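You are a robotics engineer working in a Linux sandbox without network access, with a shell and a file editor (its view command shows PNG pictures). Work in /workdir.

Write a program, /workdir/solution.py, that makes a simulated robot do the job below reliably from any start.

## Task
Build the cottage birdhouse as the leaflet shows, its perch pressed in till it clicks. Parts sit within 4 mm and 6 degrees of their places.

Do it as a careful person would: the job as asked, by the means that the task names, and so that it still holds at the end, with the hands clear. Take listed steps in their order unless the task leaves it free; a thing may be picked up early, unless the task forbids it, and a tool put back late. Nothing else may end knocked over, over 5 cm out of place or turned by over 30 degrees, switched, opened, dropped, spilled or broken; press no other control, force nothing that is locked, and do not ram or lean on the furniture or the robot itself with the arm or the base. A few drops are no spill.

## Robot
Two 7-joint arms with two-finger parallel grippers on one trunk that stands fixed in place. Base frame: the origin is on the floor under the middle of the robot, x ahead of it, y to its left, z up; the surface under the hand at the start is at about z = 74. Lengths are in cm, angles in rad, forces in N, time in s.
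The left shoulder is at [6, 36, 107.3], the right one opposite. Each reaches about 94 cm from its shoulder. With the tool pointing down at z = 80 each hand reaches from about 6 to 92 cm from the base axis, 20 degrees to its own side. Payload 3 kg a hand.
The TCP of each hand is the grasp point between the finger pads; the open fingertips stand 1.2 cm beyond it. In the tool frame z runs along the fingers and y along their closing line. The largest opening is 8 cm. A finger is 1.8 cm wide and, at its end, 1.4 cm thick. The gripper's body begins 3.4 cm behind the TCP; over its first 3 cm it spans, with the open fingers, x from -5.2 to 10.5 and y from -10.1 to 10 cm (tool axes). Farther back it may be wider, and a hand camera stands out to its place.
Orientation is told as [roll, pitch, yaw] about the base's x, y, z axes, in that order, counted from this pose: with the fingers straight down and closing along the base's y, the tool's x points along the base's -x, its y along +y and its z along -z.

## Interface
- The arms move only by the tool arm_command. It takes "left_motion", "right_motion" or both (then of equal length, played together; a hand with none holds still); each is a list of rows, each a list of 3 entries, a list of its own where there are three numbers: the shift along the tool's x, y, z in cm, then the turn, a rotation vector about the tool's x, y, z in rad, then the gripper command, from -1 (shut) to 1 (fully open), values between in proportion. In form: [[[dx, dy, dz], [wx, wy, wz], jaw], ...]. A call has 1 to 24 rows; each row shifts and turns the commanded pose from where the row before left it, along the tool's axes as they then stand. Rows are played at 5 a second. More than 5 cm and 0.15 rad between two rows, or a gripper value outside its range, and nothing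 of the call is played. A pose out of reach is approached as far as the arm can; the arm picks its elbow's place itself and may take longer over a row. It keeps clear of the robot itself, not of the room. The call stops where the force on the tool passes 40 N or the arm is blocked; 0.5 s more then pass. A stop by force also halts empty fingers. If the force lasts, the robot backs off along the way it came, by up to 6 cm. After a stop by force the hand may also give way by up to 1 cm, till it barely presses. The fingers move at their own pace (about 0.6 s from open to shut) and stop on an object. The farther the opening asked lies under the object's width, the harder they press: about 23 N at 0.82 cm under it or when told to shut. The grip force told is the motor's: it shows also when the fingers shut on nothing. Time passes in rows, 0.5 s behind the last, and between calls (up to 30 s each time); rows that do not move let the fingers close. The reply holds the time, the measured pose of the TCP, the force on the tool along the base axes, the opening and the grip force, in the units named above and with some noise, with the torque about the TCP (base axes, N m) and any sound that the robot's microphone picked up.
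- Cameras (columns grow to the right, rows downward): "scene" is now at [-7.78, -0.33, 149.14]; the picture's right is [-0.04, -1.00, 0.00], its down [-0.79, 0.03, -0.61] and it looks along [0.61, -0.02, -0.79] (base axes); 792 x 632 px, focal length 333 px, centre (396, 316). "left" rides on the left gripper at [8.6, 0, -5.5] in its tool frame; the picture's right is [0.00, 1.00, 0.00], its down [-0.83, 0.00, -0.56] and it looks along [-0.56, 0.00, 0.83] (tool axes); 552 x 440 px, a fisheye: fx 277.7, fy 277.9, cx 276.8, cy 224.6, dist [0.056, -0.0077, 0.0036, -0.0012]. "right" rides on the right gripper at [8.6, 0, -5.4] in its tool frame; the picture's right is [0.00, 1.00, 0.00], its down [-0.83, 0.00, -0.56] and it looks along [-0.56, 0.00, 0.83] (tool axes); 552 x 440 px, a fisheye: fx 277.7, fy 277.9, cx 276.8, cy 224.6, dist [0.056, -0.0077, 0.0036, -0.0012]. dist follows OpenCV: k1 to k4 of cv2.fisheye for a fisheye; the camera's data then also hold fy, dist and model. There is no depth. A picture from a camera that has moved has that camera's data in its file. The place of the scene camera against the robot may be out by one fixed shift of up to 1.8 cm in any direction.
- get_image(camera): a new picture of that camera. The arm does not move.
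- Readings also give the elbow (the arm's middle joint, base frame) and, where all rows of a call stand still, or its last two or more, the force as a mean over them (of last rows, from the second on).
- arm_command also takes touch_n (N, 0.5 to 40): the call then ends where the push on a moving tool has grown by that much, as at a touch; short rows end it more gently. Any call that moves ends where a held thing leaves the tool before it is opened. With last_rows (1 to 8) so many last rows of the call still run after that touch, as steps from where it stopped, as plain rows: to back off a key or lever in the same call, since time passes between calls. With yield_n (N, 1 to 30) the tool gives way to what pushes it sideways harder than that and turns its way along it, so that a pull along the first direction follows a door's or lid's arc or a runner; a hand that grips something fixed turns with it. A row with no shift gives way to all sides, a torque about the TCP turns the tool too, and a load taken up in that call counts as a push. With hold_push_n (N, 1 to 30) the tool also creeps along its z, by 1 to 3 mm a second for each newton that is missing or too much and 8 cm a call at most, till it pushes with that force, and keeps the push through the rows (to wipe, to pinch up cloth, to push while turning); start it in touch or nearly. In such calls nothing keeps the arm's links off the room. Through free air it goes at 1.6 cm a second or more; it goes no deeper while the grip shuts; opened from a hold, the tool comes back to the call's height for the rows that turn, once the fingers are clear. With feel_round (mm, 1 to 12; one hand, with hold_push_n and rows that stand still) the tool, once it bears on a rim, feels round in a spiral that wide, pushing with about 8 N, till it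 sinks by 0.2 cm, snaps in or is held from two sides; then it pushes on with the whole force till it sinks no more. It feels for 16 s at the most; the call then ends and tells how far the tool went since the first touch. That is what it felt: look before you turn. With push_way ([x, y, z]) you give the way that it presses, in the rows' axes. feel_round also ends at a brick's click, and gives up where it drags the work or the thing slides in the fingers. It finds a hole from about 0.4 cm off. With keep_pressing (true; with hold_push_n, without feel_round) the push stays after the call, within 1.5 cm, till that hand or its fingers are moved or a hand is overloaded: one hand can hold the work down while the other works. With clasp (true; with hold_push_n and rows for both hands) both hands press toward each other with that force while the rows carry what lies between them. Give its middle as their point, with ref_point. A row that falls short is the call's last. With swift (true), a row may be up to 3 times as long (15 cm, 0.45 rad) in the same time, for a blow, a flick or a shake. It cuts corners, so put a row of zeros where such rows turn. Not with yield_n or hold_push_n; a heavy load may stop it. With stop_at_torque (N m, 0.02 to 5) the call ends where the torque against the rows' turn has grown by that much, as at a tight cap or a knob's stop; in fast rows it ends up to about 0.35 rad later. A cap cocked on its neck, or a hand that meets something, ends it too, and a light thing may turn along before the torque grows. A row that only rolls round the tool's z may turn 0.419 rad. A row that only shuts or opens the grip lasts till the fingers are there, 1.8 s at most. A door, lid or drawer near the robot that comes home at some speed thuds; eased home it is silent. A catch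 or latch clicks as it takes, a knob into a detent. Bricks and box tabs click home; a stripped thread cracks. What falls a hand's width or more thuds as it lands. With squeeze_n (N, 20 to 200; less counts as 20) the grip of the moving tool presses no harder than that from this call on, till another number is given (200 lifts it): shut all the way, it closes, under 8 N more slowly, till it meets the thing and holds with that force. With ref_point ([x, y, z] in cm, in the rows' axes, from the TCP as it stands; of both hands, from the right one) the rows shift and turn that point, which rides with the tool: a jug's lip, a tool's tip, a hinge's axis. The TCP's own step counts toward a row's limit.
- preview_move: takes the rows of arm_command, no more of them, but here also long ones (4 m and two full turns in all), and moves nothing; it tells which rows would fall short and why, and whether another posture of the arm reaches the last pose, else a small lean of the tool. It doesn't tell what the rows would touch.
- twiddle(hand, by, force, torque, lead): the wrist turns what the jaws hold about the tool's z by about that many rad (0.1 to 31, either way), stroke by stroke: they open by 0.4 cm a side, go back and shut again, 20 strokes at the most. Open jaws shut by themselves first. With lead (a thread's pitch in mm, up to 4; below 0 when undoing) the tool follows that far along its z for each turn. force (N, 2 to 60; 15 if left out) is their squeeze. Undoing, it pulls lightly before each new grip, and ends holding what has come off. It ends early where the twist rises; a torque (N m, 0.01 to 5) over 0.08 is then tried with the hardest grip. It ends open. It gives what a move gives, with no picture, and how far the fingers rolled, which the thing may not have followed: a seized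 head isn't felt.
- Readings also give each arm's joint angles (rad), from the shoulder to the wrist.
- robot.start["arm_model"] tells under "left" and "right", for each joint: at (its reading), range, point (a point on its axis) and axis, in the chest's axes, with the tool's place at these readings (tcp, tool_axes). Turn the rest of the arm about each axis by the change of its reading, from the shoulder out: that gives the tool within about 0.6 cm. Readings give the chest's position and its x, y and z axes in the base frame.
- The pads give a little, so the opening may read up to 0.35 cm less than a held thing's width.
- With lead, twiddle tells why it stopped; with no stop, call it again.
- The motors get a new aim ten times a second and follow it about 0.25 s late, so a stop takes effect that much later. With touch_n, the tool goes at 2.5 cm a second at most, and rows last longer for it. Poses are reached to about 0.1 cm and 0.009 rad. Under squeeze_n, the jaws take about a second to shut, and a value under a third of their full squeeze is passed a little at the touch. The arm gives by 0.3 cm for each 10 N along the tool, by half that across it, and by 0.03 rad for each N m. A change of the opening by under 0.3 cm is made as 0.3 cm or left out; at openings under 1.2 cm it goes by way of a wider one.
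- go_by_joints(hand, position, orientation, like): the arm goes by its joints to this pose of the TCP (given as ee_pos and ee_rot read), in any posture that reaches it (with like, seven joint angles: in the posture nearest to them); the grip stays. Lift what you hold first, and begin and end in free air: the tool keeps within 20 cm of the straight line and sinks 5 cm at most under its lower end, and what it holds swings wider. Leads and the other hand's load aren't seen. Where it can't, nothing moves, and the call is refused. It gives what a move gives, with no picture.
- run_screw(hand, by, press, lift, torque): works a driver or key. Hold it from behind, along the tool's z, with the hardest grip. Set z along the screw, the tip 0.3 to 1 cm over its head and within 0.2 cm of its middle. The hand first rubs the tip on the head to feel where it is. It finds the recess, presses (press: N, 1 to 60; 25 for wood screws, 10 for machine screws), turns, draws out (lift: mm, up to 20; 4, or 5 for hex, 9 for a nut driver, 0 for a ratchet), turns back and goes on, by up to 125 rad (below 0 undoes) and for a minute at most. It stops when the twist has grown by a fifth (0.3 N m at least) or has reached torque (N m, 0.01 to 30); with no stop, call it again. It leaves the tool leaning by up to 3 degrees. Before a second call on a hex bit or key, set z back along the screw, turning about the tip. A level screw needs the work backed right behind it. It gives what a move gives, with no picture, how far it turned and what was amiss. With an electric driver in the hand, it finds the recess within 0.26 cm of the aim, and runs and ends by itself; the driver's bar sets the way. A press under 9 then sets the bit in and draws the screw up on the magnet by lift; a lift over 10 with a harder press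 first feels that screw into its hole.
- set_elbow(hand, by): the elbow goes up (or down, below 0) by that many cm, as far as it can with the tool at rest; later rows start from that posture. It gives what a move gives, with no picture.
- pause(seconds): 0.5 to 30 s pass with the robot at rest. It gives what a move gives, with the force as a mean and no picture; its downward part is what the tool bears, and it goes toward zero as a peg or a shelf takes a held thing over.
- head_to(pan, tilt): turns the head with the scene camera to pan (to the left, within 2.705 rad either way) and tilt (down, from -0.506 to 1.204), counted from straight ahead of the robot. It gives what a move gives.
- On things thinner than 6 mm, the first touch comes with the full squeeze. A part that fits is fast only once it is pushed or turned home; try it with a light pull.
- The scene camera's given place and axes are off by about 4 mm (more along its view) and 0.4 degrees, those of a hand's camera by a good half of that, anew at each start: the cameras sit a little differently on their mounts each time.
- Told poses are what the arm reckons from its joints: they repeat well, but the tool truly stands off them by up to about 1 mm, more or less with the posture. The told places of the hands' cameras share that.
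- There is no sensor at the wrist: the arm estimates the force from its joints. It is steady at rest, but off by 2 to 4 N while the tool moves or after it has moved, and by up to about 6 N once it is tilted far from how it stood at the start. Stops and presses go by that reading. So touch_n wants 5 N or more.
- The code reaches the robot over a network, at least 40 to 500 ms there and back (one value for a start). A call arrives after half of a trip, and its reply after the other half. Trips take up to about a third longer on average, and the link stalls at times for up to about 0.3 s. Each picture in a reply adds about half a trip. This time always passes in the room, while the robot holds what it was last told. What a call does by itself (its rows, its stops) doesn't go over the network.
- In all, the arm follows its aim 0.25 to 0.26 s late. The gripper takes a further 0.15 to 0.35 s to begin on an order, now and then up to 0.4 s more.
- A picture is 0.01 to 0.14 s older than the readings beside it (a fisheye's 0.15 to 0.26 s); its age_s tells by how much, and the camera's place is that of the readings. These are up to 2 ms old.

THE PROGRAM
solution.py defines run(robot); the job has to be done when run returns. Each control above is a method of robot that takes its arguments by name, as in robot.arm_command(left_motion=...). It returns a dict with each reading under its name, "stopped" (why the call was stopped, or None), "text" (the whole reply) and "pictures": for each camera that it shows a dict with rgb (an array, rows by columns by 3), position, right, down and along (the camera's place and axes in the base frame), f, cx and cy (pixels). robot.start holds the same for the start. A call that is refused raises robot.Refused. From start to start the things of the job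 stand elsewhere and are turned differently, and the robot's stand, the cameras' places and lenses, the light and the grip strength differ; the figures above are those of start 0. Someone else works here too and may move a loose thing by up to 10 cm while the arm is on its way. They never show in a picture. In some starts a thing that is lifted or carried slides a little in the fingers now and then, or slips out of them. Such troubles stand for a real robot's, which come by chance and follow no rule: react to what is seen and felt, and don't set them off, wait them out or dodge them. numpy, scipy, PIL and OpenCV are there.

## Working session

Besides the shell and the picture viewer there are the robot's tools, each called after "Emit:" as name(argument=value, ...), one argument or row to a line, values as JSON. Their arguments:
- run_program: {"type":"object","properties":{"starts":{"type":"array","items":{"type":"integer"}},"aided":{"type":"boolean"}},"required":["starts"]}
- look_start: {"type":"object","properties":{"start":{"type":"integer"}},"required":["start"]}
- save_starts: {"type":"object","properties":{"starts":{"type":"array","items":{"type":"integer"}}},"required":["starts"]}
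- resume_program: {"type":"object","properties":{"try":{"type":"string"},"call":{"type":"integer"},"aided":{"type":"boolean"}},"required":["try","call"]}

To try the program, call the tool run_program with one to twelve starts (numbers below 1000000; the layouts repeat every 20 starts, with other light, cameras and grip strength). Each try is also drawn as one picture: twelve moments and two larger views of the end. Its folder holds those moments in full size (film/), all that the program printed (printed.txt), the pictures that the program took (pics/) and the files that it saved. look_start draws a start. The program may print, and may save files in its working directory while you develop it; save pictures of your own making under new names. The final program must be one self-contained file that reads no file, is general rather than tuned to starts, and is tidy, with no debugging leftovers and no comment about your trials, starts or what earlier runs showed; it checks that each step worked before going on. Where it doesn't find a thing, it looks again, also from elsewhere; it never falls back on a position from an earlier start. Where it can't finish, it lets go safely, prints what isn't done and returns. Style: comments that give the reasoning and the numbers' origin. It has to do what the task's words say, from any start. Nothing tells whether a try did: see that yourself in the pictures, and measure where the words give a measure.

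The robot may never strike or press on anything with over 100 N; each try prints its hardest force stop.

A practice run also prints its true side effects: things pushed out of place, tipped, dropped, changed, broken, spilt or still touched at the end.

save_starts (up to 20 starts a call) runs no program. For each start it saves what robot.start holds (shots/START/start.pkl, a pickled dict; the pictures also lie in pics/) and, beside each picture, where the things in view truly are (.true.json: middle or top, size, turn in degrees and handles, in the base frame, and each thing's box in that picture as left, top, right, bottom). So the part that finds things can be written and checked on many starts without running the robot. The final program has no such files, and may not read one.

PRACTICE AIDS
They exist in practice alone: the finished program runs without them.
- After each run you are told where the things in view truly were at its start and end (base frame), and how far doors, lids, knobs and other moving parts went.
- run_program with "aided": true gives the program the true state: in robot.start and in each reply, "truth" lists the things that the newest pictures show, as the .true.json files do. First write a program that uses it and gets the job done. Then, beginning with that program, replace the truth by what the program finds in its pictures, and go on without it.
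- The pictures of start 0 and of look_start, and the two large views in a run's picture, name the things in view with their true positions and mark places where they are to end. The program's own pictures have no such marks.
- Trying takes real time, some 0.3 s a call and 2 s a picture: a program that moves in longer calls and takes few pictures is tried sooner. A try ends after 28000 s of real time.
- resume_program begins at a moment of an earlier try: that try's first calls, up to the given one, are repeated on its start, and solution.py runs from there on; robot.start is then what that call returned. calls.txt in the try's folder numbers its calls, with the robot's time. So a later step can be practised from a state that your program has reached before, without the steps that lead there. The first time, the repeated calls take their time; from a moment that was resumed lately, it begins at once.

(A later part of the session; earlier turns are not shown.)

View /workdir/view/all0.png

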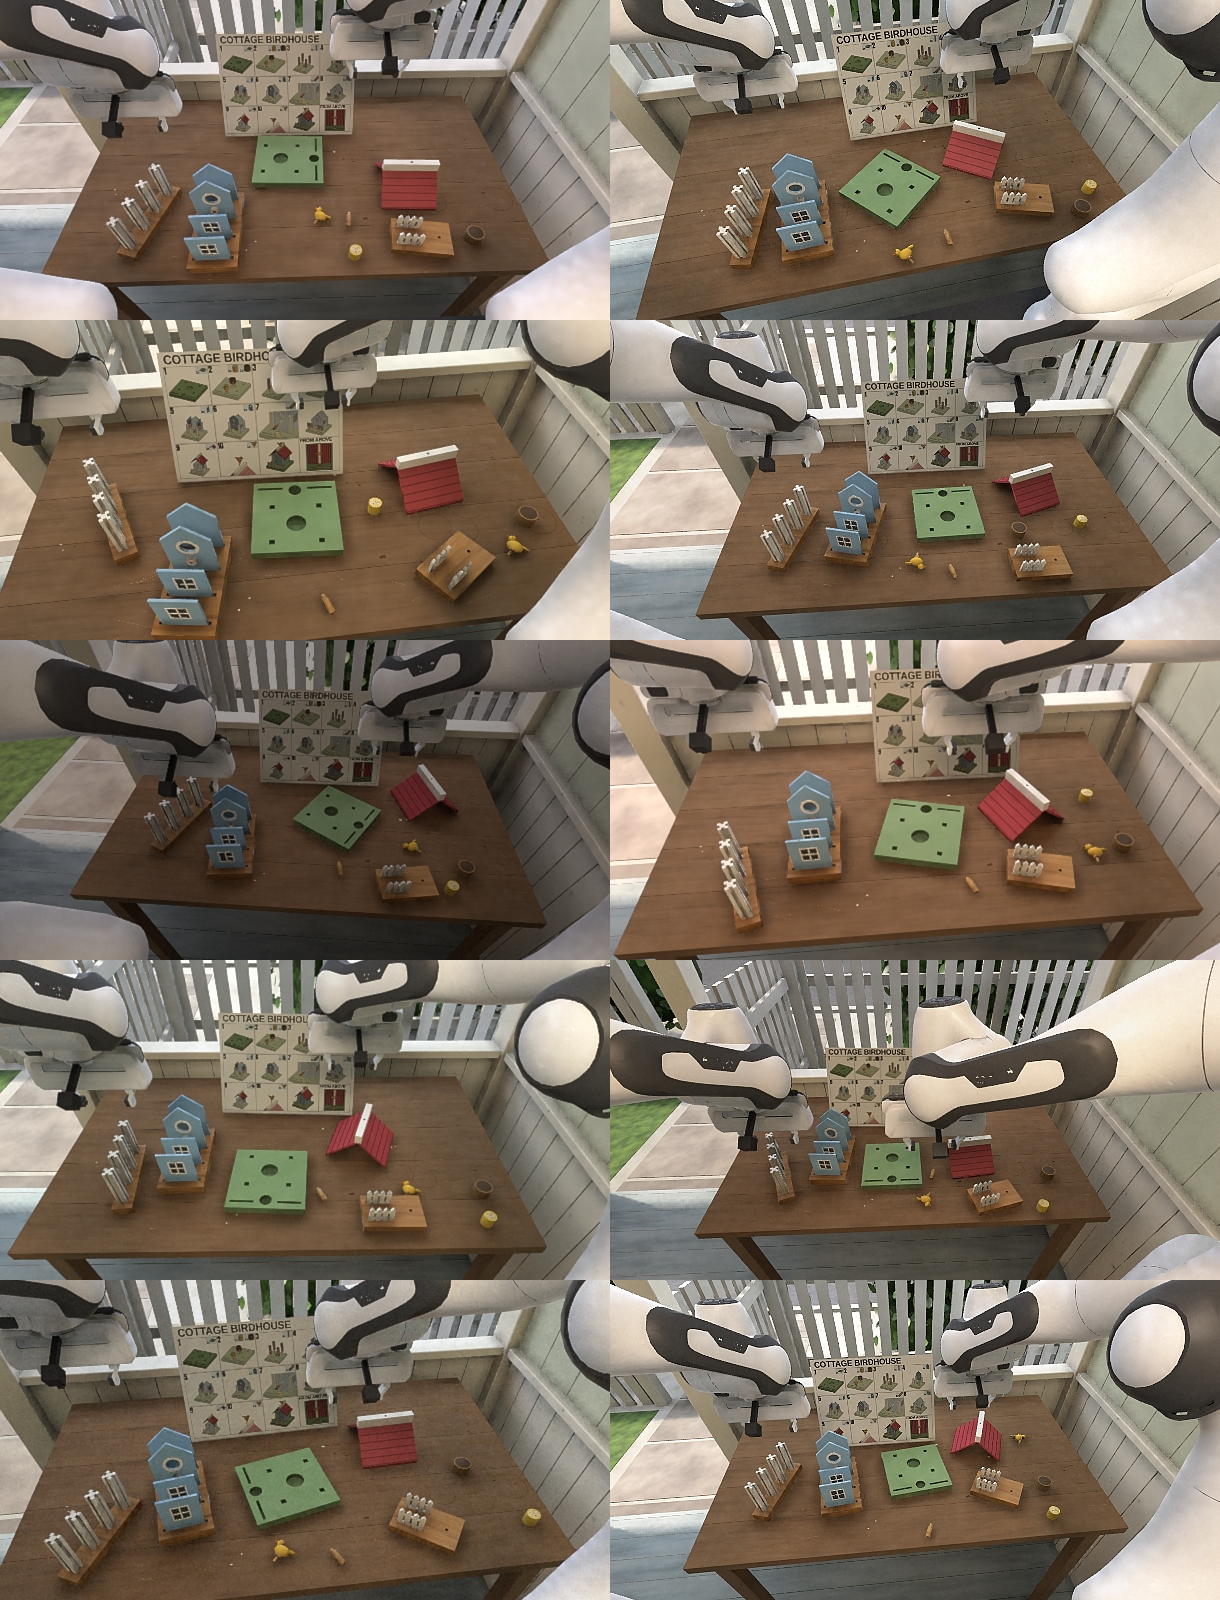

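View /workdir/view/all1.png

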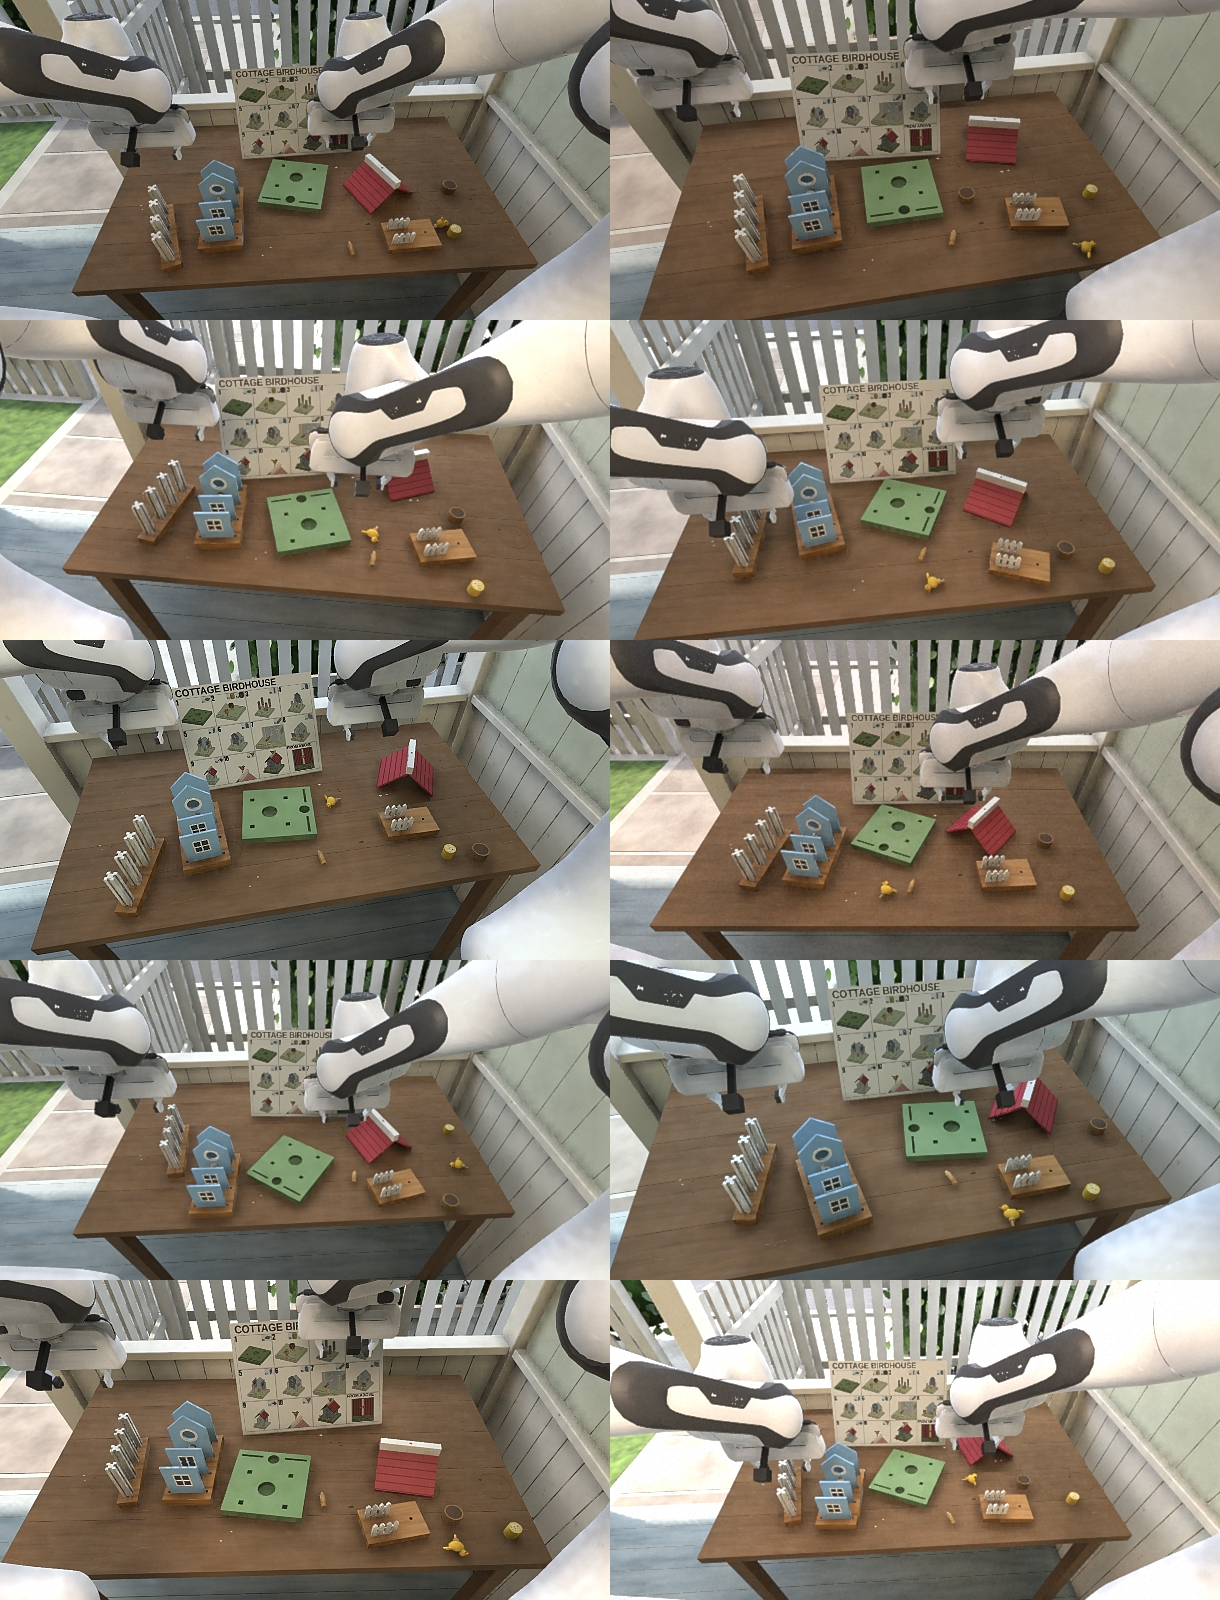

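```bash
cd /workdir; cat > dev/summ.py <<'E'
import json,pickle,sys
for s in range(20):
    t=json.load(open(f'shots/{s}/pics/000_scene.true.json'))['things']
    o={}
    for x in t: o.setdefault(x['name'],[]).append(x)
    def f(n,i=0):
        if n not in o: return '--'
        x=o[n][i]; return '%3.0f,%3.0f,%4.0f'%(x['centre'][0],x['centre'][1],x['yaw'])
    print('%2d'%s,len(t),'base',f('birdhouse base'),'|post',f('corner post'),'|gable',f('gable wall'),'|roof',f('birdhouse roof'),'|fen',f('picket fence'),'|plug',f('nest plug')[:7],'|cake',f('seed cake')[:7],'|finch',f('carved finch'),'|perch',f('perch'))
E
python3 dev/summ.py; python3 - <<'E'
import cv2,numpy as np
im=cv2.imread('/workdir/shots/2/pics/000_scene.png')[130:280,235:445]
cv2.imwrite('/workdir/view/a.png',cv2.resize(im,None,fx=5,fy=5,interpolation=cv2.INTER_CUBIC))
E
```

```text
 0 16 base  65,  2,  -2 |post  36, 42,-107 |gable  49, 21, -89 |roof  55,-31, 178 |fen  34,-28, -98 |plug  36,-45 |cake  32,-14 |finch  44, -6,  55 |perch  43,-14,-100
 1 16 base  53, -8,  43 |post  38, 30, -99 |gable  55, 15, -88 |roof  61,-36, -34 |fen  39,-39,-107 |plug  34,-56 |cake  40,-62 |finch  31, -9, 115 |perch  34,-20, -87
 2 16 base  51, -6,  86 |post  47, 33, -69 |gable  45, 16, -98 |roof  59,-38,-171 |fen  30,-37, -55 |plug  44,-58 |cake  52,-24 |finch  37,-53,  40 |perch  29,-10, -71
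 3 16 base  61,-14,  91 |post  46, 34,-107 |gable  64, 11,-104 |roof  69,-42,-162 |fen  38,-34, -89 |plug  52,-34 |cake  54,-54 |finch  44, -3,-100 |perch  40,-13, -79
 4 16 base  65, -4, -33 |post  50, 48,-113 |gable  60, 27, -84 |roof  75,-33, -72 |fen  38,-20, -81 |plug  47,-40 |cake  40,-35 |finch  54,-27, 137 |perch  45, -5, -81
 5 16 base  65, -8,  76 |post  43, 31, -72 |gable  72, 19, -88 |roof  70,-35, 114 |fen  48,-30,-105 |plug  56,-57 |cake  74,-54 |finch  54,-50,  82 |perch  48,-18, -70
 6 16 base  58,  9, -93 |post  51, 44, -83 |gable  75, 32, -89 |roof  72,-18,-109 |fen  44,-19, -91 |plug  53,-47 |cake  44,-46 |finch  54,-28,  58 |perch  53, -5, -65
 7 16 base  67,  5, -90 |post  55, 39, -69 |gable  79, 25, -94 |roof  69,-22,   6 |fen  47,-25, -76 |plug  60,-48 |cake  46,-42 |finch  51, -6,-119 |perch  62, -9,-107
 8 16 base  60, -5,-166 |post  42, 40,-114 |gable  67, 21, -80 |roof  74,-33,   3 |fen  44,-32,-125 |plug  61,-51 |cake  43,-61 |finch  41, -3,  51 |perch  39,-14, -61
 9 16 base  66, -8, -83 |post  54, 39,-107 |gable  70, 18, -83 |roof  78,-32,-109 |fen  54,-29,-119 |plug  55,-48 |cake  43,-47 |finch  79,-48, -31 |perch  42, -9,-111
10 16 base  66, -2,-103 |post  39, 33, -72 |gable  62, 21, -88 |roof  63,-29, 117 |fen  40,-31, -88 |plug  61,-52 |cake  43,-47 |finch  46,-44, -77 |perch  40,-17, -84
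11 16 base  58, -8, -90 |post  41, 28, -81 |gable  62, 15, -86 |roof  73,-40, -16 |fen  42,-39, -99 |plug  52,-26 |cake  48,-61 |finch  31,-51, -28 |perch  40,-20,-112
12 16 base  59,  6, 107 |post  49, 48,-101 |gable  67, 31, -83 |roof  80,-22,-158 |fen  50,-28, -78 |plug  64,-37 |cake  40,-37 |finch  56,-12,-118 |perch  48,-12,-101
13 16 base  72, -7, -25 |post  55, 36, -91 |gable  77, 21, -78 |roof  72,-36, 144 |fen  46,-31,-111 |plug  50,-48 |cake  43,-57 |finch  44,-12,-177 |perch  54,-10,-116
14 16 base  68, -7,  -5 |post  44, 32,-103 |gable  72, 16, -83 |roof  78,-50,  65 |fen  55,-40, -91 |plug  43,-57 |cake  45,-50 |finch  71,-24,-169 |perch  50,-16, -84
15 16 base  70,  6,-113 |post  51, 45,-101 |gable  69, 28, -98 |roof  71,-21,  50 |fen  50,-23, -87 |plug  66,-40 |cake  46,-41 |finch  47,  8,  59 |perch  49,  1,-107
16 16 base  57,  2,-126 |post  58, 39, -84 |gable  60, 24, -91 |roof  68,-29, 112 |fen  44,-27, -77 |plug  40,-44 |cake  71,-55 |finch  56,-53, 142 |perch  52,-18,-103
17 16 base  64,-24, 173 |post  47, 25,-100 |gable  58,  8, -78 |roof  68,-49,  57 |fen  41,-39, -89 |plug  56,-66 |cake  36,-53 |finch  34,-33,  75 |perch  48,-22, -74
18 16 base  51,  8,  82 |post  48, 43, -83 |gable  65, 27, -91 |roof  56,-29, 169 |fen  35,-20, -80 |plug  39,-37 |cake  35,-50 |finch  32,-36,-101 |perch  46, -6, -87
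19 16 base  64, -2,-114 |post  50, 33, -79 |gable  65, 19, -93 |roof  78,-32, -77 |fen  46,-28, -93 |plug  59,-41 |cake  51,-54 |finch  61,-23,   3 |perch  46,-14, -74
```

Emit:
look_start(
  start=6,
)

```text
clock: 0.0
left_ee_pos: [51.25, 37.78, 106.17]
left_ee_rot: [0.0, 0.002, 0.0]
left_force: [0.0, 0.0, 0.0]
left_wrist_torque: [0.0, 0.0, 0.0]
left_grip_width: 8.0
left_grip_force: 0.0
left_joint angles: [-0.049, -0.272, 0.009, 2.393, 0.003, 1.021, -0.042]
left_elbow: [5.5, 35.9, 139.98]
right_ee_pos: [66.75, -11.93, 104.58]
right_ee_rot: [0.0, 0.0, 0.0]
right_force: [0.0, 0.0, 0.0]
right_wrist_torque: [0.0, 0.0, 0.0]
right_grip_width: 8.0
right_grip_force: 0.0
right_joint angles: [0.305, 0.342, 0.082, 1.674, -0.031, 1.127, 0.396]
right_elbow: [23.3, -29.8, 134.3]
chest position: [-0.01, -0.01, 107.29]
chest axes: [[1.0, 0.0, 0.0], [0.0, 1.0, 0.0], [0.0, 0.0, 1.0]]
head pan, tilt: [-0.023, 0.808]
pictures: runs/002_start6/pics/000_scene.png, runs/002_start6/pics/000_right.png, runs/002_start6/pics/000_left.png
```

View /workdir/view/a.png

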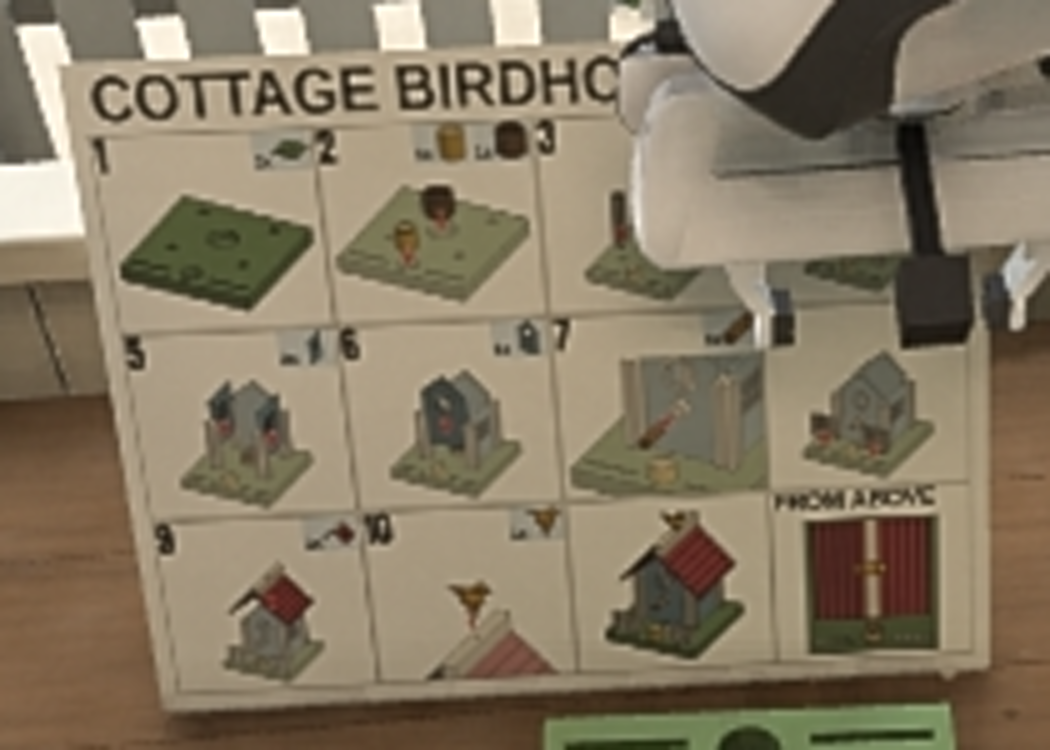

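View /workdir/runs/002_start6/pics/000_scene.png

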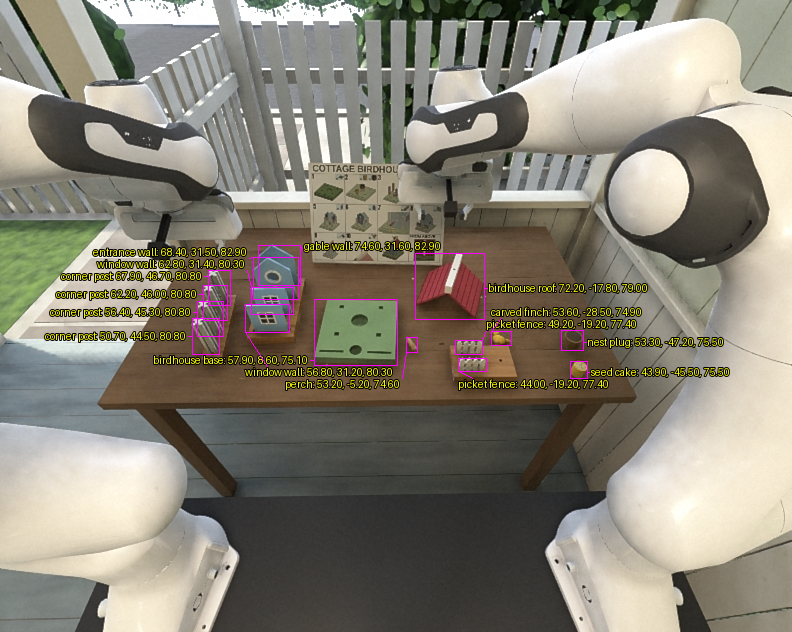

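```bash
cd /workdir; cat > dev/lib0.py <<'E'
import numpy as np, cv2, pickle, time
from scipy.spatial.transform import Rotation as Rot
R0=np.diag([-1.,1.,-1.])
def rpy2R(r): return Rot.from_euler('xyz',r).as_matrix()@R0
def R2rpy(R): return Rot.from_matrix(R@R0.T).as_euler('xyz')
def Rz(a): return Rot.from_rotvec([0,0,a]).as_matrix()
def Ry(a): return Rot.from_rotvec([0,a,0]).as_matrix()
def Rx(a): return Rot.from_rotvec([a,0,0]).as_matrix()
def down(yaw,pitch=0): return Rz(yaw)@Ry(pitch)@R0
def ray(c,u,v):
    x=(u-c['cx'])/c['f']; y=(v-c['cy'])/c.get('fy',c['f'])
    if c.get('model')=='fisheye':
        rd=np.hypot(x,y); th=rd; k=c['dist']
        for _ in range(8): th=rd/(1+k[0]*th**2+k[1]*th**4+k[2]*th**6+k[3]*th**8)
        s=np.tan(th)/max(rd,1e-9); x*=s;y*=s
    d=np.array(c['right'])*x+np.array(c['down'])*y+np.array(c['along']); return d/np.linalg.norm(d)
def onz(c,u,v,z):
    d=ray(c,u,v); p=np.array(c['position']); return p+d*(z-p[2])/d[2]
class B:
    def __init__(s,robot):
        s.r=robot; s.last=robot.start; s.jaw={'left':1,'right':1}; s.n=0
    def pose(s,h): return np.array(s.last[h+'_ee_pos']),rpy2R(s.last[h+'_ee_rot'])
    def rows(s,h,p,R,step=4.5,turn=.14,jaw=None):
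        p0,Ra=s.pose(h); w=Rot.from_matrix(Ra.T@R).as_rotvec()
        n=max(1,int(np.ceil(max(np.linalg.norm(p-p0)/step,np.linalg.norm(w)/turn))))
        out=[];Rk=Ra
        for k in range(n):
            out.append([list(map(float,Rk.T@(p-p0)/n)),list(map(float,w/n)),s.jaw[h] if jaw is None else jaw]); Rk=Rk@Rot.from_rotvec(w/n).as_matrix()
        return out
    def move(s,h,p,R,**k):
        p=np.array(p,float); kk={a:k.pop(a) for a in('step','turn') if a in k}
        rows=s.rows(h,p,R,**kk)
        for i in range(0,len(rows),24):
            s.last=s.r.arm_command(**{h+'_motion':rows[i:i+24]},**k)
            if s.last['stopped']: print('STOP',s.last['stopped']);break
        q,Rq=s.pose(h); print(h,'to',p.round(2),'err',(q-p).round(2),Rot.from_matrix(Rq@R.T).as_rotvec().round(3),s.last[h+'_joint angles'],list(s.last['pictures']),s.last['clock'])
    def look(s,h,target,dist,yaw,elev):
        "camera looks at target from dist, heading yaw, elev = angle below the horizon"
        R=down(yaw,elev-np.radians(55.8))
        al=R@np.array([-.5625,0,.8268]); cam=np.array(target)-al*dist
        s.move(h,cam-R@np.array([8.6,0,-5.5]),R)
        return s.pic(h)
    def pic(s,c):
        s.last=s.r.get_image(camera=c); return s.last['pictures'][c]
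E
python3 - <<'E'
import sys; sys.path.insert(0,'/workdir/dev')
from lib0 import *
d=pickle.load(open('/workdir/shots/2/start.pkl','rb')); c=d['pictures']['scene']
print(onz(c,268,272,74),onz(c,432,263,74))
for z in(90,95,100,102,105): print(onz(c,247,143,z))
E
```

```text
[66.49141433 22.60004491 74.        ] [ 64.40325107 -19.65274284  74.        ]
[100.5037846   26.46764429  90.        ]
[91.33186172 24.13665391 95.        ]
[ 82.15993884  21.80566353 100.        ]
[ 78.49116969  20.87326738 102.        ]
[ 72.98801596  19.47467315 105.        ]
```

```bash
cd /workdir; cat dev/lib0.py > solution.py; cat >> solution.py <<'E'
def run(robot):
    b=B(robot)
    print(list(robot.start.keys()))
    r=np.radians
    b.move('left',[40,45,112],down(0))
    b.move('right',[48,-15,108],down(0))
    for y in(-13,-3,7,16):
        for (x,z) in ((76.5,95),(72.5,87.5),(69,81)):
            b.look('right',[x,y,z],17,0,r(38))
    print(b.last['text'])
    b.move('right',[45,-15,108],down(0))
E
```

```text
(no output)
```

Emit:
run_program(
  starts=[2],
  aided=true,
)

```text
start 2: the program crashed; ended at 7 s after 4 calls; force stops 0; side effects: none; picture: runs/003_start2/film.png
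truly, at the start (base frame, cm): birdhouse base middle [51.2, -5.5, 75.1], turned 86.0 degrees; nest plug middle [44.4, -58.4, 75.5], turned -88.0 degrees; seed cake middle [51.8, -24.3, 75.5], turned 169.0 degrees; corner post middle [47.0, 32.8, 80.8], turned -69.0 degrees; corner post middle [52.4, 34.9, 80.8], turned -69.0 degrees; corner post middle [57.8, 36.9, 80.8], turned -69.0 degrees; corner post middle [63.2, 39.0, 80.8], turned -69.0 degrees; window wall middle [27.2, 18.2, 80.3], turned -98.0 degrees; window wall middle [33.1, 17.3, 80.3], turned -98.0 degrees; entrance wall middle [38.6, 16.5, 82.9], turned -98.0 degrees; gable wall middle [44.7, 15.6, 82.9], turned -98.0 degrees; picket fence middle [30.0, -36.6, 77.4], turned -55.0 degrees; picket fence middle [34.3, -33.6, 77.4], turned -55.0 degrees; birdhouse roof middle [59.3, -37.7, 79.0], turned -171.0 degrees; carved finch middle [36.6, -52.6, 74.9], turned 40.0 degrees; perch middle [28.7, -9.5, 74.6], turned -71.0 degrees
truly, at the end (base frame, cm): birdhouse base middle [51.2, -5.5, 75.1], turned 86.0 degrees; nest plug middle [44.4, -58.4, 75.5], turned -88.0 degrees; seed cake middle [51.8, -24.3, 75.5], turned 169.0 degrees; corner post middle [47.0, 32.8, 80.8], turned -69.0 degrees; corner post middle [52.4, 34.9, 80.8], turned -69.0 degrees; corner post middle [57.8, 36.9, 80.8], turned -69.0 degrees; corner post middle [63.2, 39.0, 80.8], turned -69.0 degrees; window wall middle [27.2, 18.2, 80.3], turned -98.0 degrees; window wall middle [33.1, 17.3, 80.3], turned -98.0 degrees; entrance wall middle [38.6, 16.5, 82.9], turned -98.0 degrees; gable wall middle [44.7, 15.6, 82.9], turned -98.0 degrees; picket fence middle [30.0, -36.6, 77.4], turned -55.0 degrees; picket fence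 middle [34.3, -33.6, 77.4], turned -55.0 degrees; birdhouse roof middle [59.3, -37.7, 79.0], turned -171.0 degrees; carved finch middle [36.6, -52.6, 74.9], turned 40.0 degrees; perch middle [28.7, -9.5, 74.6], turned -71.0 degrees
['stopped', 'text', 'clock', 'left_ee_pos', 'left_ee_rot', 'left_force', 'left_wrist_torque', 'left_grip_width', 'left_grip_force', 'left_joint angles', 'left_elbow', 'right_ee_pos', 'right_ee_rot', 'right_force', 'right_wrist_torque', 'right_grip_width', 'right_grip_force', 'right_joint angles', 'right_elbow', 'chest position', 'chest axes', 'head pan, tilt', 'truth', 'pictures', 'arm_model']
left to [ 40.  45. 112.] err [-0.03  0.04 -0.03] [-0.004 -0.003  0.002] [-0.093, -0.663, -0.143, 2.557, -0.089, 1.241, -0.176] [] 1.6
right to [ 48. -15. 108.] err [-0.04  0.01 -0.05] [ 0.    -0.003  0.   ] [0.326, -0.244, 0.133, 2.318, 0.035, 1.063, 0.436] [] 3.3
right to [ 72.97 -13.   102.85] err [-0.01 -0.03 -0.06] [0.002 0.004 0.001] [0.278, 0.386, 0.077, 1.742, -0.195, 0.733, 0.471] [] 5.8
Traceback (most recent call last):
  File "solution.py", line 53, in run
    b.look('right',[x,y,z],17,0,r(38))
    ~~~~~~^^^^^^^^^^^^^^^^^^^^^^^^^^^^
  File "solution.py", line 41, in look
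    s.move(h,cam-R@np.array([8.6,0,-5.5]),R)
    ~~~~~~^^^^^^^^^^^^^^^^^^^^^^^^^^^^^^^^^^
  File "solution.py", line 32, in move
    rows=s.rows(h,p,R,**kk)
  File "solution.py", line 24, in rows
    p0,Ra=s.pose(h); w=Rot.from_matrix(Ra.T@R).as_rotvec()
          ~~~~~~^^^
  File "solution.py", line 22, in pose
    def pose(s,h): return np.array(s.last[h+'_ee_pos']),rpy2R(s.last[h+'_ee_rot'])
                                   ~~~~~~^^^^^^^^^^^^^
KeyError: 'right_ee_pos'
```

```bash
cd /workdir; python3 - <<'E'
import re
for f in('dev/lib0.py','solution.py'):
    s=open(f).read()
    s=s.replace("s.last=s.r.get_image(camera=c); return s.last['pictures'][c]","g=s.r.get_image(camera=c); s.g=g; return g['pictures'][c]")
    s=s.replace("    print(b.last['text'])","    print(b.last['text']); print(b.g.keys(), b.g['text'])")
    open(f,'w').write(s)
E
ls runs/003_start2 runs/003_start2/*; cat runs/003_start2/calls.txt | cut -c1-300
```

```text
runs/003_start2/calls.txt
runs/003_start2/film.png
runs/003_start2/printed.txt
runs/003_start2/solution.py

runs/003_start2:
calls.txt
film
film.png
pics
printed.txt
solution.py

runs/003_start2/film:
00_0s.png
01_0s.png
02_0s.png
03_6s.png
04_6s.png
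05_6s.png
06_6s.png
07_6s.png
08_6s.png
09_7s.png
10_7s.png
11_7s.png

runs/003_start2/pics:
000_left.json
000_left.png
000_right.json
000_right.png
000_scene.json
000_scene.png
005_right.json
005_right.png
1 1.6 s arm_command
2 3.3 s arm_command
3 5.8 s arm_command
4 6.3 s get_image
```

Emit:
run_program(
  starts=[2],
  aided=true,
)

```text
start 2: the program ran to its end; ended at 36 s after 27 calls; force stops 0; side effects: none; picture: runs/004_start2/film.png
truly, at the start (base frame, cm): birdhouse base middle [51.2, -5.5, 75.1], turned 86.0 degrees; nest plug middle [44.4, -58.4, 75.5], turned -88.0 degrees; seed cake middle [51.8, -24.3, 75.5], turned 169.0 degrees; corner post middle [47.0, 32.8, 80.8], turned -69.0 degrees; corner post middle [52.4, 34.9, 80.8], turned -69.0 degrees; corner post middle [57.8, 36.9, 80.8], turned -69.0 degrees; corner post middle [63.2, 39.0, 80.8], turned -69.0 degrees; window wall middle [27.2, 18.2, 80.3], turned -98.0 degrees; window wall middle [33.1, 17.3, 80.3], turned -98.0 degrees; entrance wall middle [38.6, 16.5, 82.9], turned -98.0 degrees; gable wall middle [44.7, 15.6, 82.9], turned -98.0 degrees; picket fence middle [30.0, -36.6, 77.4], turned -55.0 degrees; picket fence middle [34.3, -33.6, 77.4], turned -55.0 degrees; birdhouse roof middle [59.3, -37.7, 79.0], turned -171.0 degrees; carved finch middle [36.6, -52.6, 74.9], turned 40.0 degrees; perch middle [28.7, -9.5, 74.6], turned -71.0 degrees
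truly, at the end (base frame, cm): birdhouse base middle [51.2, -5.5, 75.1], turned 86.0 degrees; nest plug middle [44.4, -58.4, 75.5], turned -88.0 degrees; seed cake middle [51.8, -24.3, 75.5], turned 169.0 degrees; corner post middle [47.0, 32.8, 80.8], turned -69.0 degrees; corner post middle [52.4, 34.9, 80.8], turned -69.0 degrees; corner post middle [57.8, 36.9, 80.8], turned -69.0 degrees; corner post middle [63.2, 39.0, 80.8], turned -69.0 degrees; window wall middle [27.2, 18.2, 80.3], turned -98.0 degrees; window wall middle [33.1, 17.3, 80.3], turned -98.0 degrees; entrance wall middle [38.6, 16.5, 82.9], turned -98.0 degrees; gable wall middle [44.7, 15.6, 82.9], turned -98.0 degrees; picket fence middle [30.0, -36.6, 77.4], turned -55.0 degrees; picket fence middle [34.3, -33.6, 77.4], turned -55.0 degrees; birdhouse roof middle [59.3, -37.7, 79.0], turned -171.0 degrees; carved finch middle [36.6, -52.6, 74.9], turned 40.0 degrees; perch middle [28.7, -9.5, 74.6], turned -71.0 degrees
201, 0.74, 0.476] [] 5.9
right to [ 68.97 -13.    95.35] err [-0.07 -0.04  0.05] [ 0.005 -0.008  0.001] [0.305, 0.379, 0.054, 1.965, -0.257, 0.508, 0.56] [] 8.0
right to [ 65.47 -13.    88.85] err [-0.01  0.    0.04] [-0.002  0.002 -0.003] [0.356, 0.424, 0.007, 2.089, -0.33, 0.356, 0.658] [] 10.2
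right to [ 72.97  -3.   102.85] err [ 0.02  0.08 -0.05] [-0.004  0.006 -0.001] [0.422, 0.522, 0.075, 1.525, -0.243, 0.838, 0.621] [] 13.1
right to [68.97 -3.   95.35] err [0.05 0.   0.02] [0.007 0.002 0.006] [0.445, 0.499, 0.059, 1.763, -0.286, 0.621, 0.7] [] 15.4
right to [65.47 -3.   88.85] err [-0.03 -0.06  0.01] [-0.002 -0.007 -0.004] [0.506, 0.525, 0.005, 1.909, -0.368, 0.456, 0.826] [] 17.4
right to [ 72.97   7.   102.85] err [ 0.04 -0.03 -0.15] [-0.005  0.003  0.005] [0.557, 0.721, 0.07, 1.196, -0.267, 0.988, 0.719] [] 20.1
right to [68.97  7.   95.35] err [0.04 0.11 0.05] [ 0.005 -0.002 -0.003] [0.585, 0.665, 0.052, 1.478, -0.305, 0.761, 0.824] [] 22.4
right to [65.47  7.   88.85] err [-0.01  0.    0.07] [-0.003 -0.001 -0.005] [0.63, 0.674, 0.019, 1.639, -0.358, 0.607, 0.918] [] 24.5
right to [ 72.97  16.   102.85] err [-0.38 -0.44 -0.66] [-0.     0.006  0.004] [0.689, 1.154, 0.045, 0.438, -0.244, 1.318, 0.733] [] 27.5
right to [68.97 16.   95.35] err [-0.02 -0.03  0.04] [-0.     0.002  0.003] [0.744, 0.892, -0.03, 1.082, -0.223, 0.946, 0.836] [] 30.2
right to [65.47 16.   88.85] err [0.09 0.07 0.04] [-0.    -0.007 -0.007] [0.787, 0.867, -0.052, 1.295, -0.26, 0.764, 0.934] [] 32.4
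clock: 32.4
left_ee_pos: [40.01, 44.98, 111.97]
left_ee_rot: [0.0, 0.0, 0.002]
left_force: [-0.1, 1.8, -0.9]
left_wrist_torque: [-0.01, 0.06, 0.05]
left_grip_width: 8.01
left_grip_force: 0.0
left_joint angles: [-0.093, -0.66, -0.141, 2.555, -0.091, 1.243, -0.173]
left_elbow: [-6.9, 36.0, 137.3]
right_ee_pos: [65.56, 16.07, 88.89]
right_ee_rot: [0.0, -0.318, -0.007]
right_force: [0.6, 0.5, 1.0]
right_wrist_torque: [-0.01, -0.05, 0.06]
right_grip_width: 8.01
right_grip_force: 0.0
right_joint angles: [0.787, 0.867, -0.052, 1.295, -0.26, 0.764, 0.934]
right_elbow: [27.09, -15.49, 121.5]
right joints allow a turn about the tool's z of: [1.571, -4.887]
chest position: [-0.01, -0.02, 107.29]
chest axes: [[1.0, 0.0, 0.0], [0.0, 1.0, 0.0001], [0.0, -0.0001, 1.0]]
head pan, tilt: [-0.126, 0.923]
dict_keys(['stopped', 'text', 'taken', 'truth', 'pictures']) taken
right to [ 45. -15. 108.] err [ 0.17 -0.14 -0.08] [0.007 0.002 0.007] [0.545, -0.319, -0.054, 2.393, -0.012, 1.066, 0.49] [] 36.1
```

```bash
cd /workdir; ls runs/004_start2/pics | tr '\n' ' '; python3 - <<'E'
import cv2,numpy as np,glob
fs=sorted(glob.glob('/workdir/runs/004_start2/pics/0*_right.png'))[1:]
ims=[cv2.rotate(cv2.imread(f),cv2.ROTATE_180) for f in fs]
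cols=[np.vstack(ims[i*3:i*3+3]) for i in (3,2,1,0)]
cv2.imwrite('/workdir/view/a.png',np.hstack(cols[:2]))
cv2.imwrite('/workdir/view/b.png',np.hstack(cols[2:]))
E
```

```text
000_left.json 000_left.png 000_right.json 000_right.png 000_scene.json 000_scene.png 005_right.json 005_right.png 007_right.json 007_right.png 009_right.json 009_right.png 012_right.json 012_right.png 014_right.json 014_right.png 016_right.json 016_right.png 019_right.json 019_right.png 021_right.json 021_right.png 023_right.json 023_right.png 026_right.json 026_right.png 028_right.json 028_right.png 030_right.json 030_right.png 
```

View /workdir/view/a.png

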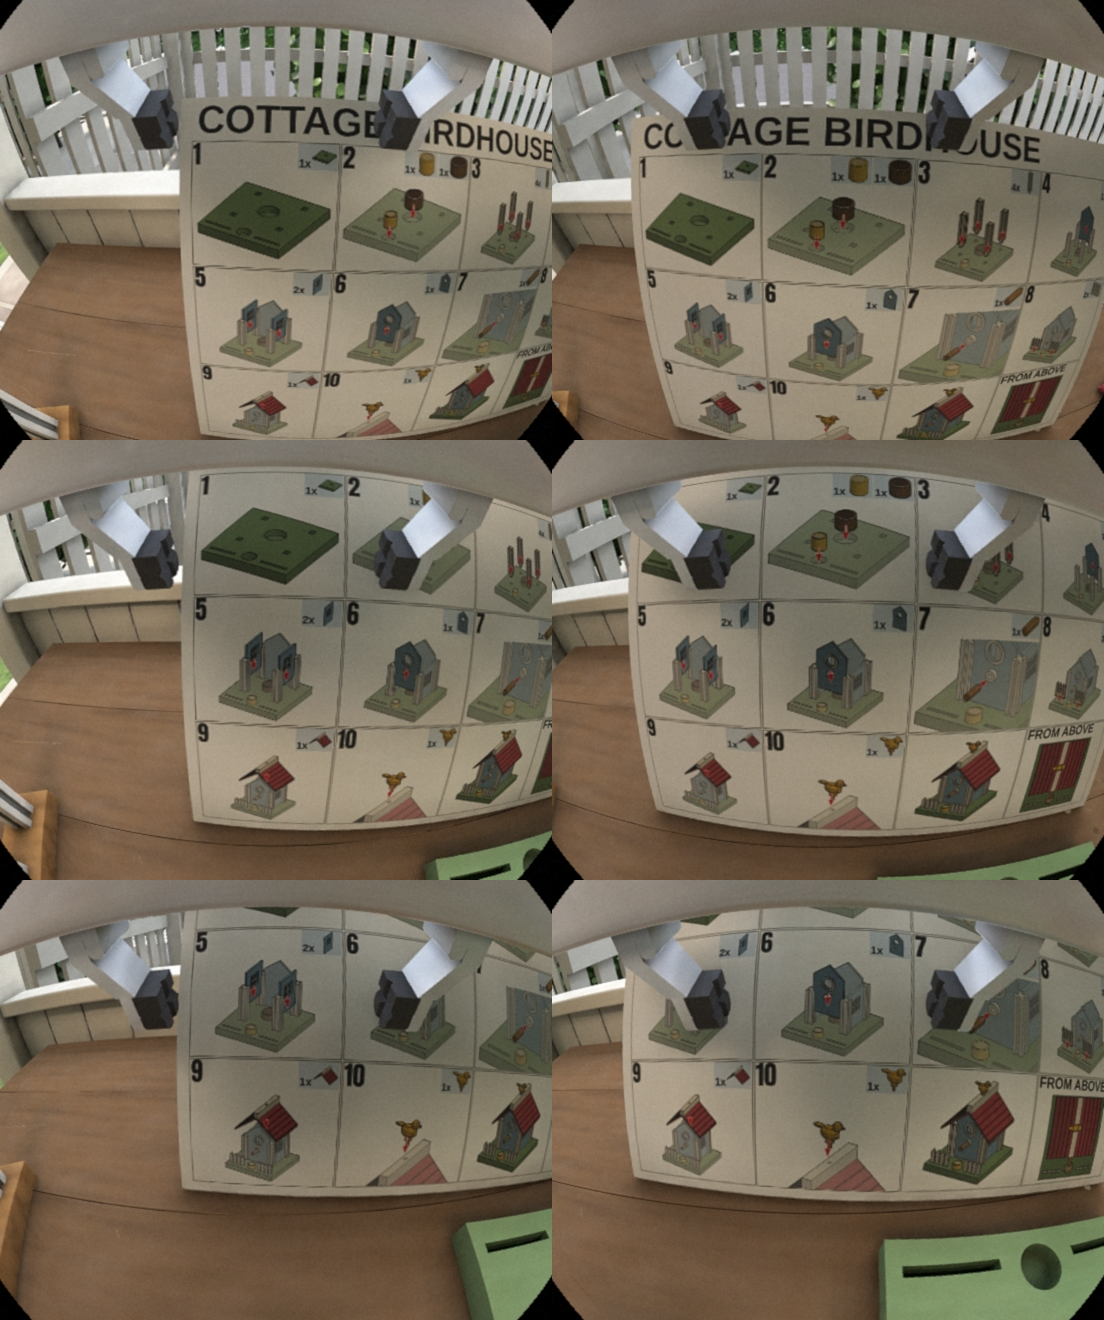

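View /workdir/view/b.png

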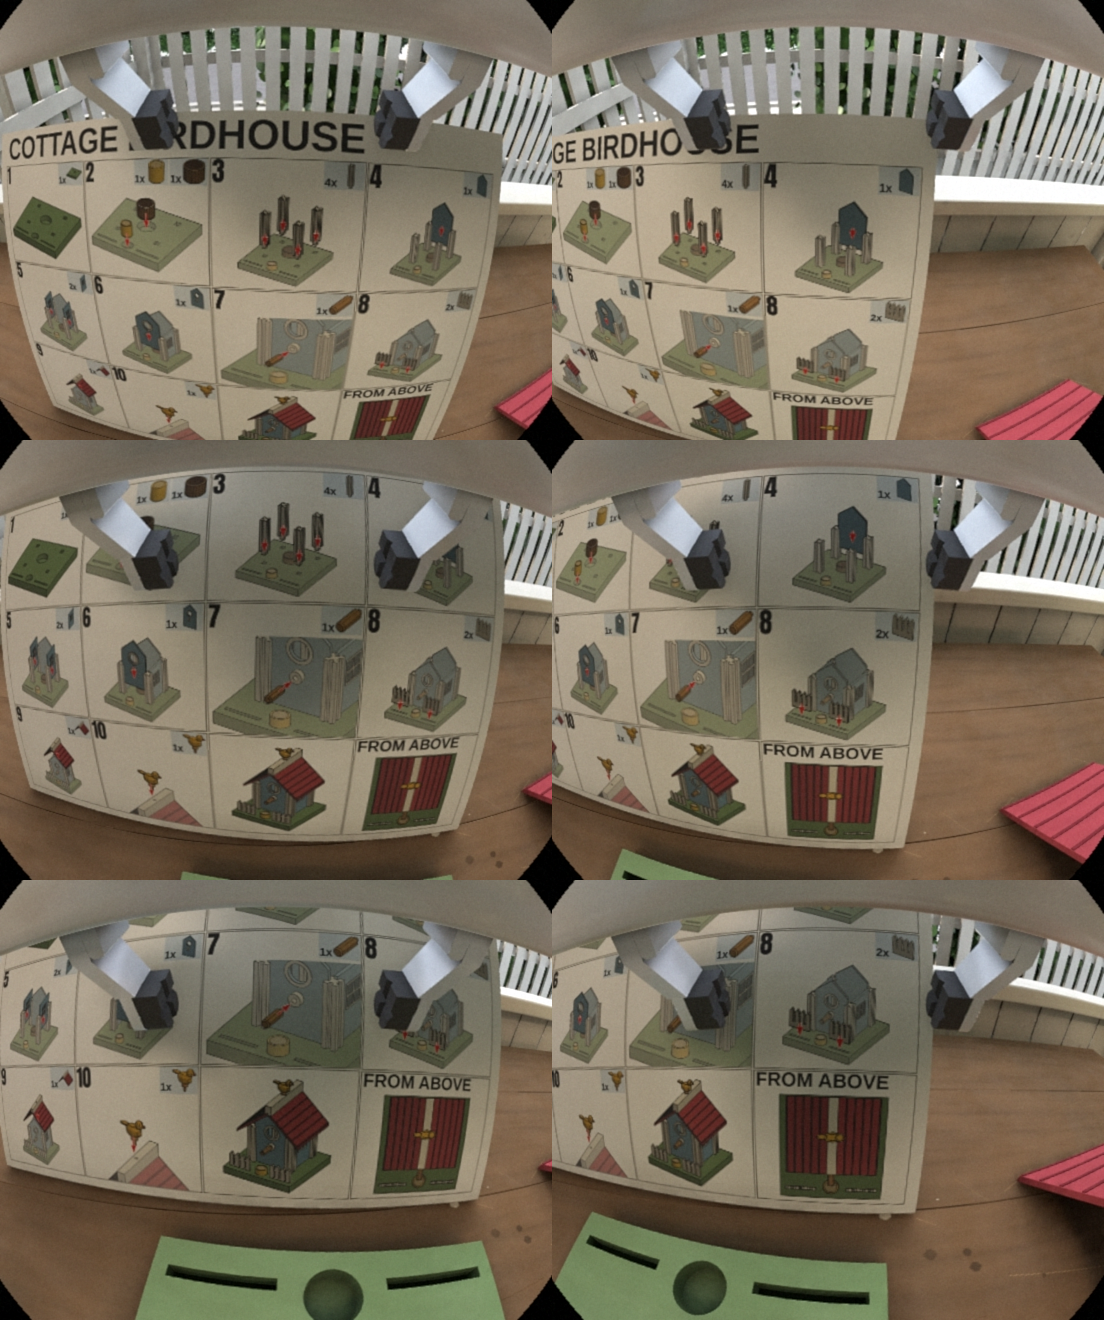

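```bash
cd /workdir; python3 - <<'E'
import cv2,numpy as np,glob
fs=sorted(glob.glob('/workdir/runs/004_start2/pics/0*_right.png'))[1:]
ims=[cv2.rotate(cv2.imread(f),cv2.ROTATE_180) for f in fs]
def c(i,x,y,w=160,h=140,k=3.6):
    im=cv2.resize(ims[i][y:y+h,x:x+w],None,fx=k,fy=k,interpolation=cv2.INTER_CUBIC)
    return np.clip(im*1.6,0,255).astype('uint8')
a=np.hstack([c(2,205,185),c(5,200,185),c(8,205,185)])
b=np.hstack([c(4,208,160),c(1,205,160),c(10,190,160)])
d=np.hstack([c(11,190,180),c(0,215,155),c(3,210,155)])
cv2.imwrite('/workdir/view/a.png',np.vstack([a,b,d]))
E
```

```text
(no output)
```

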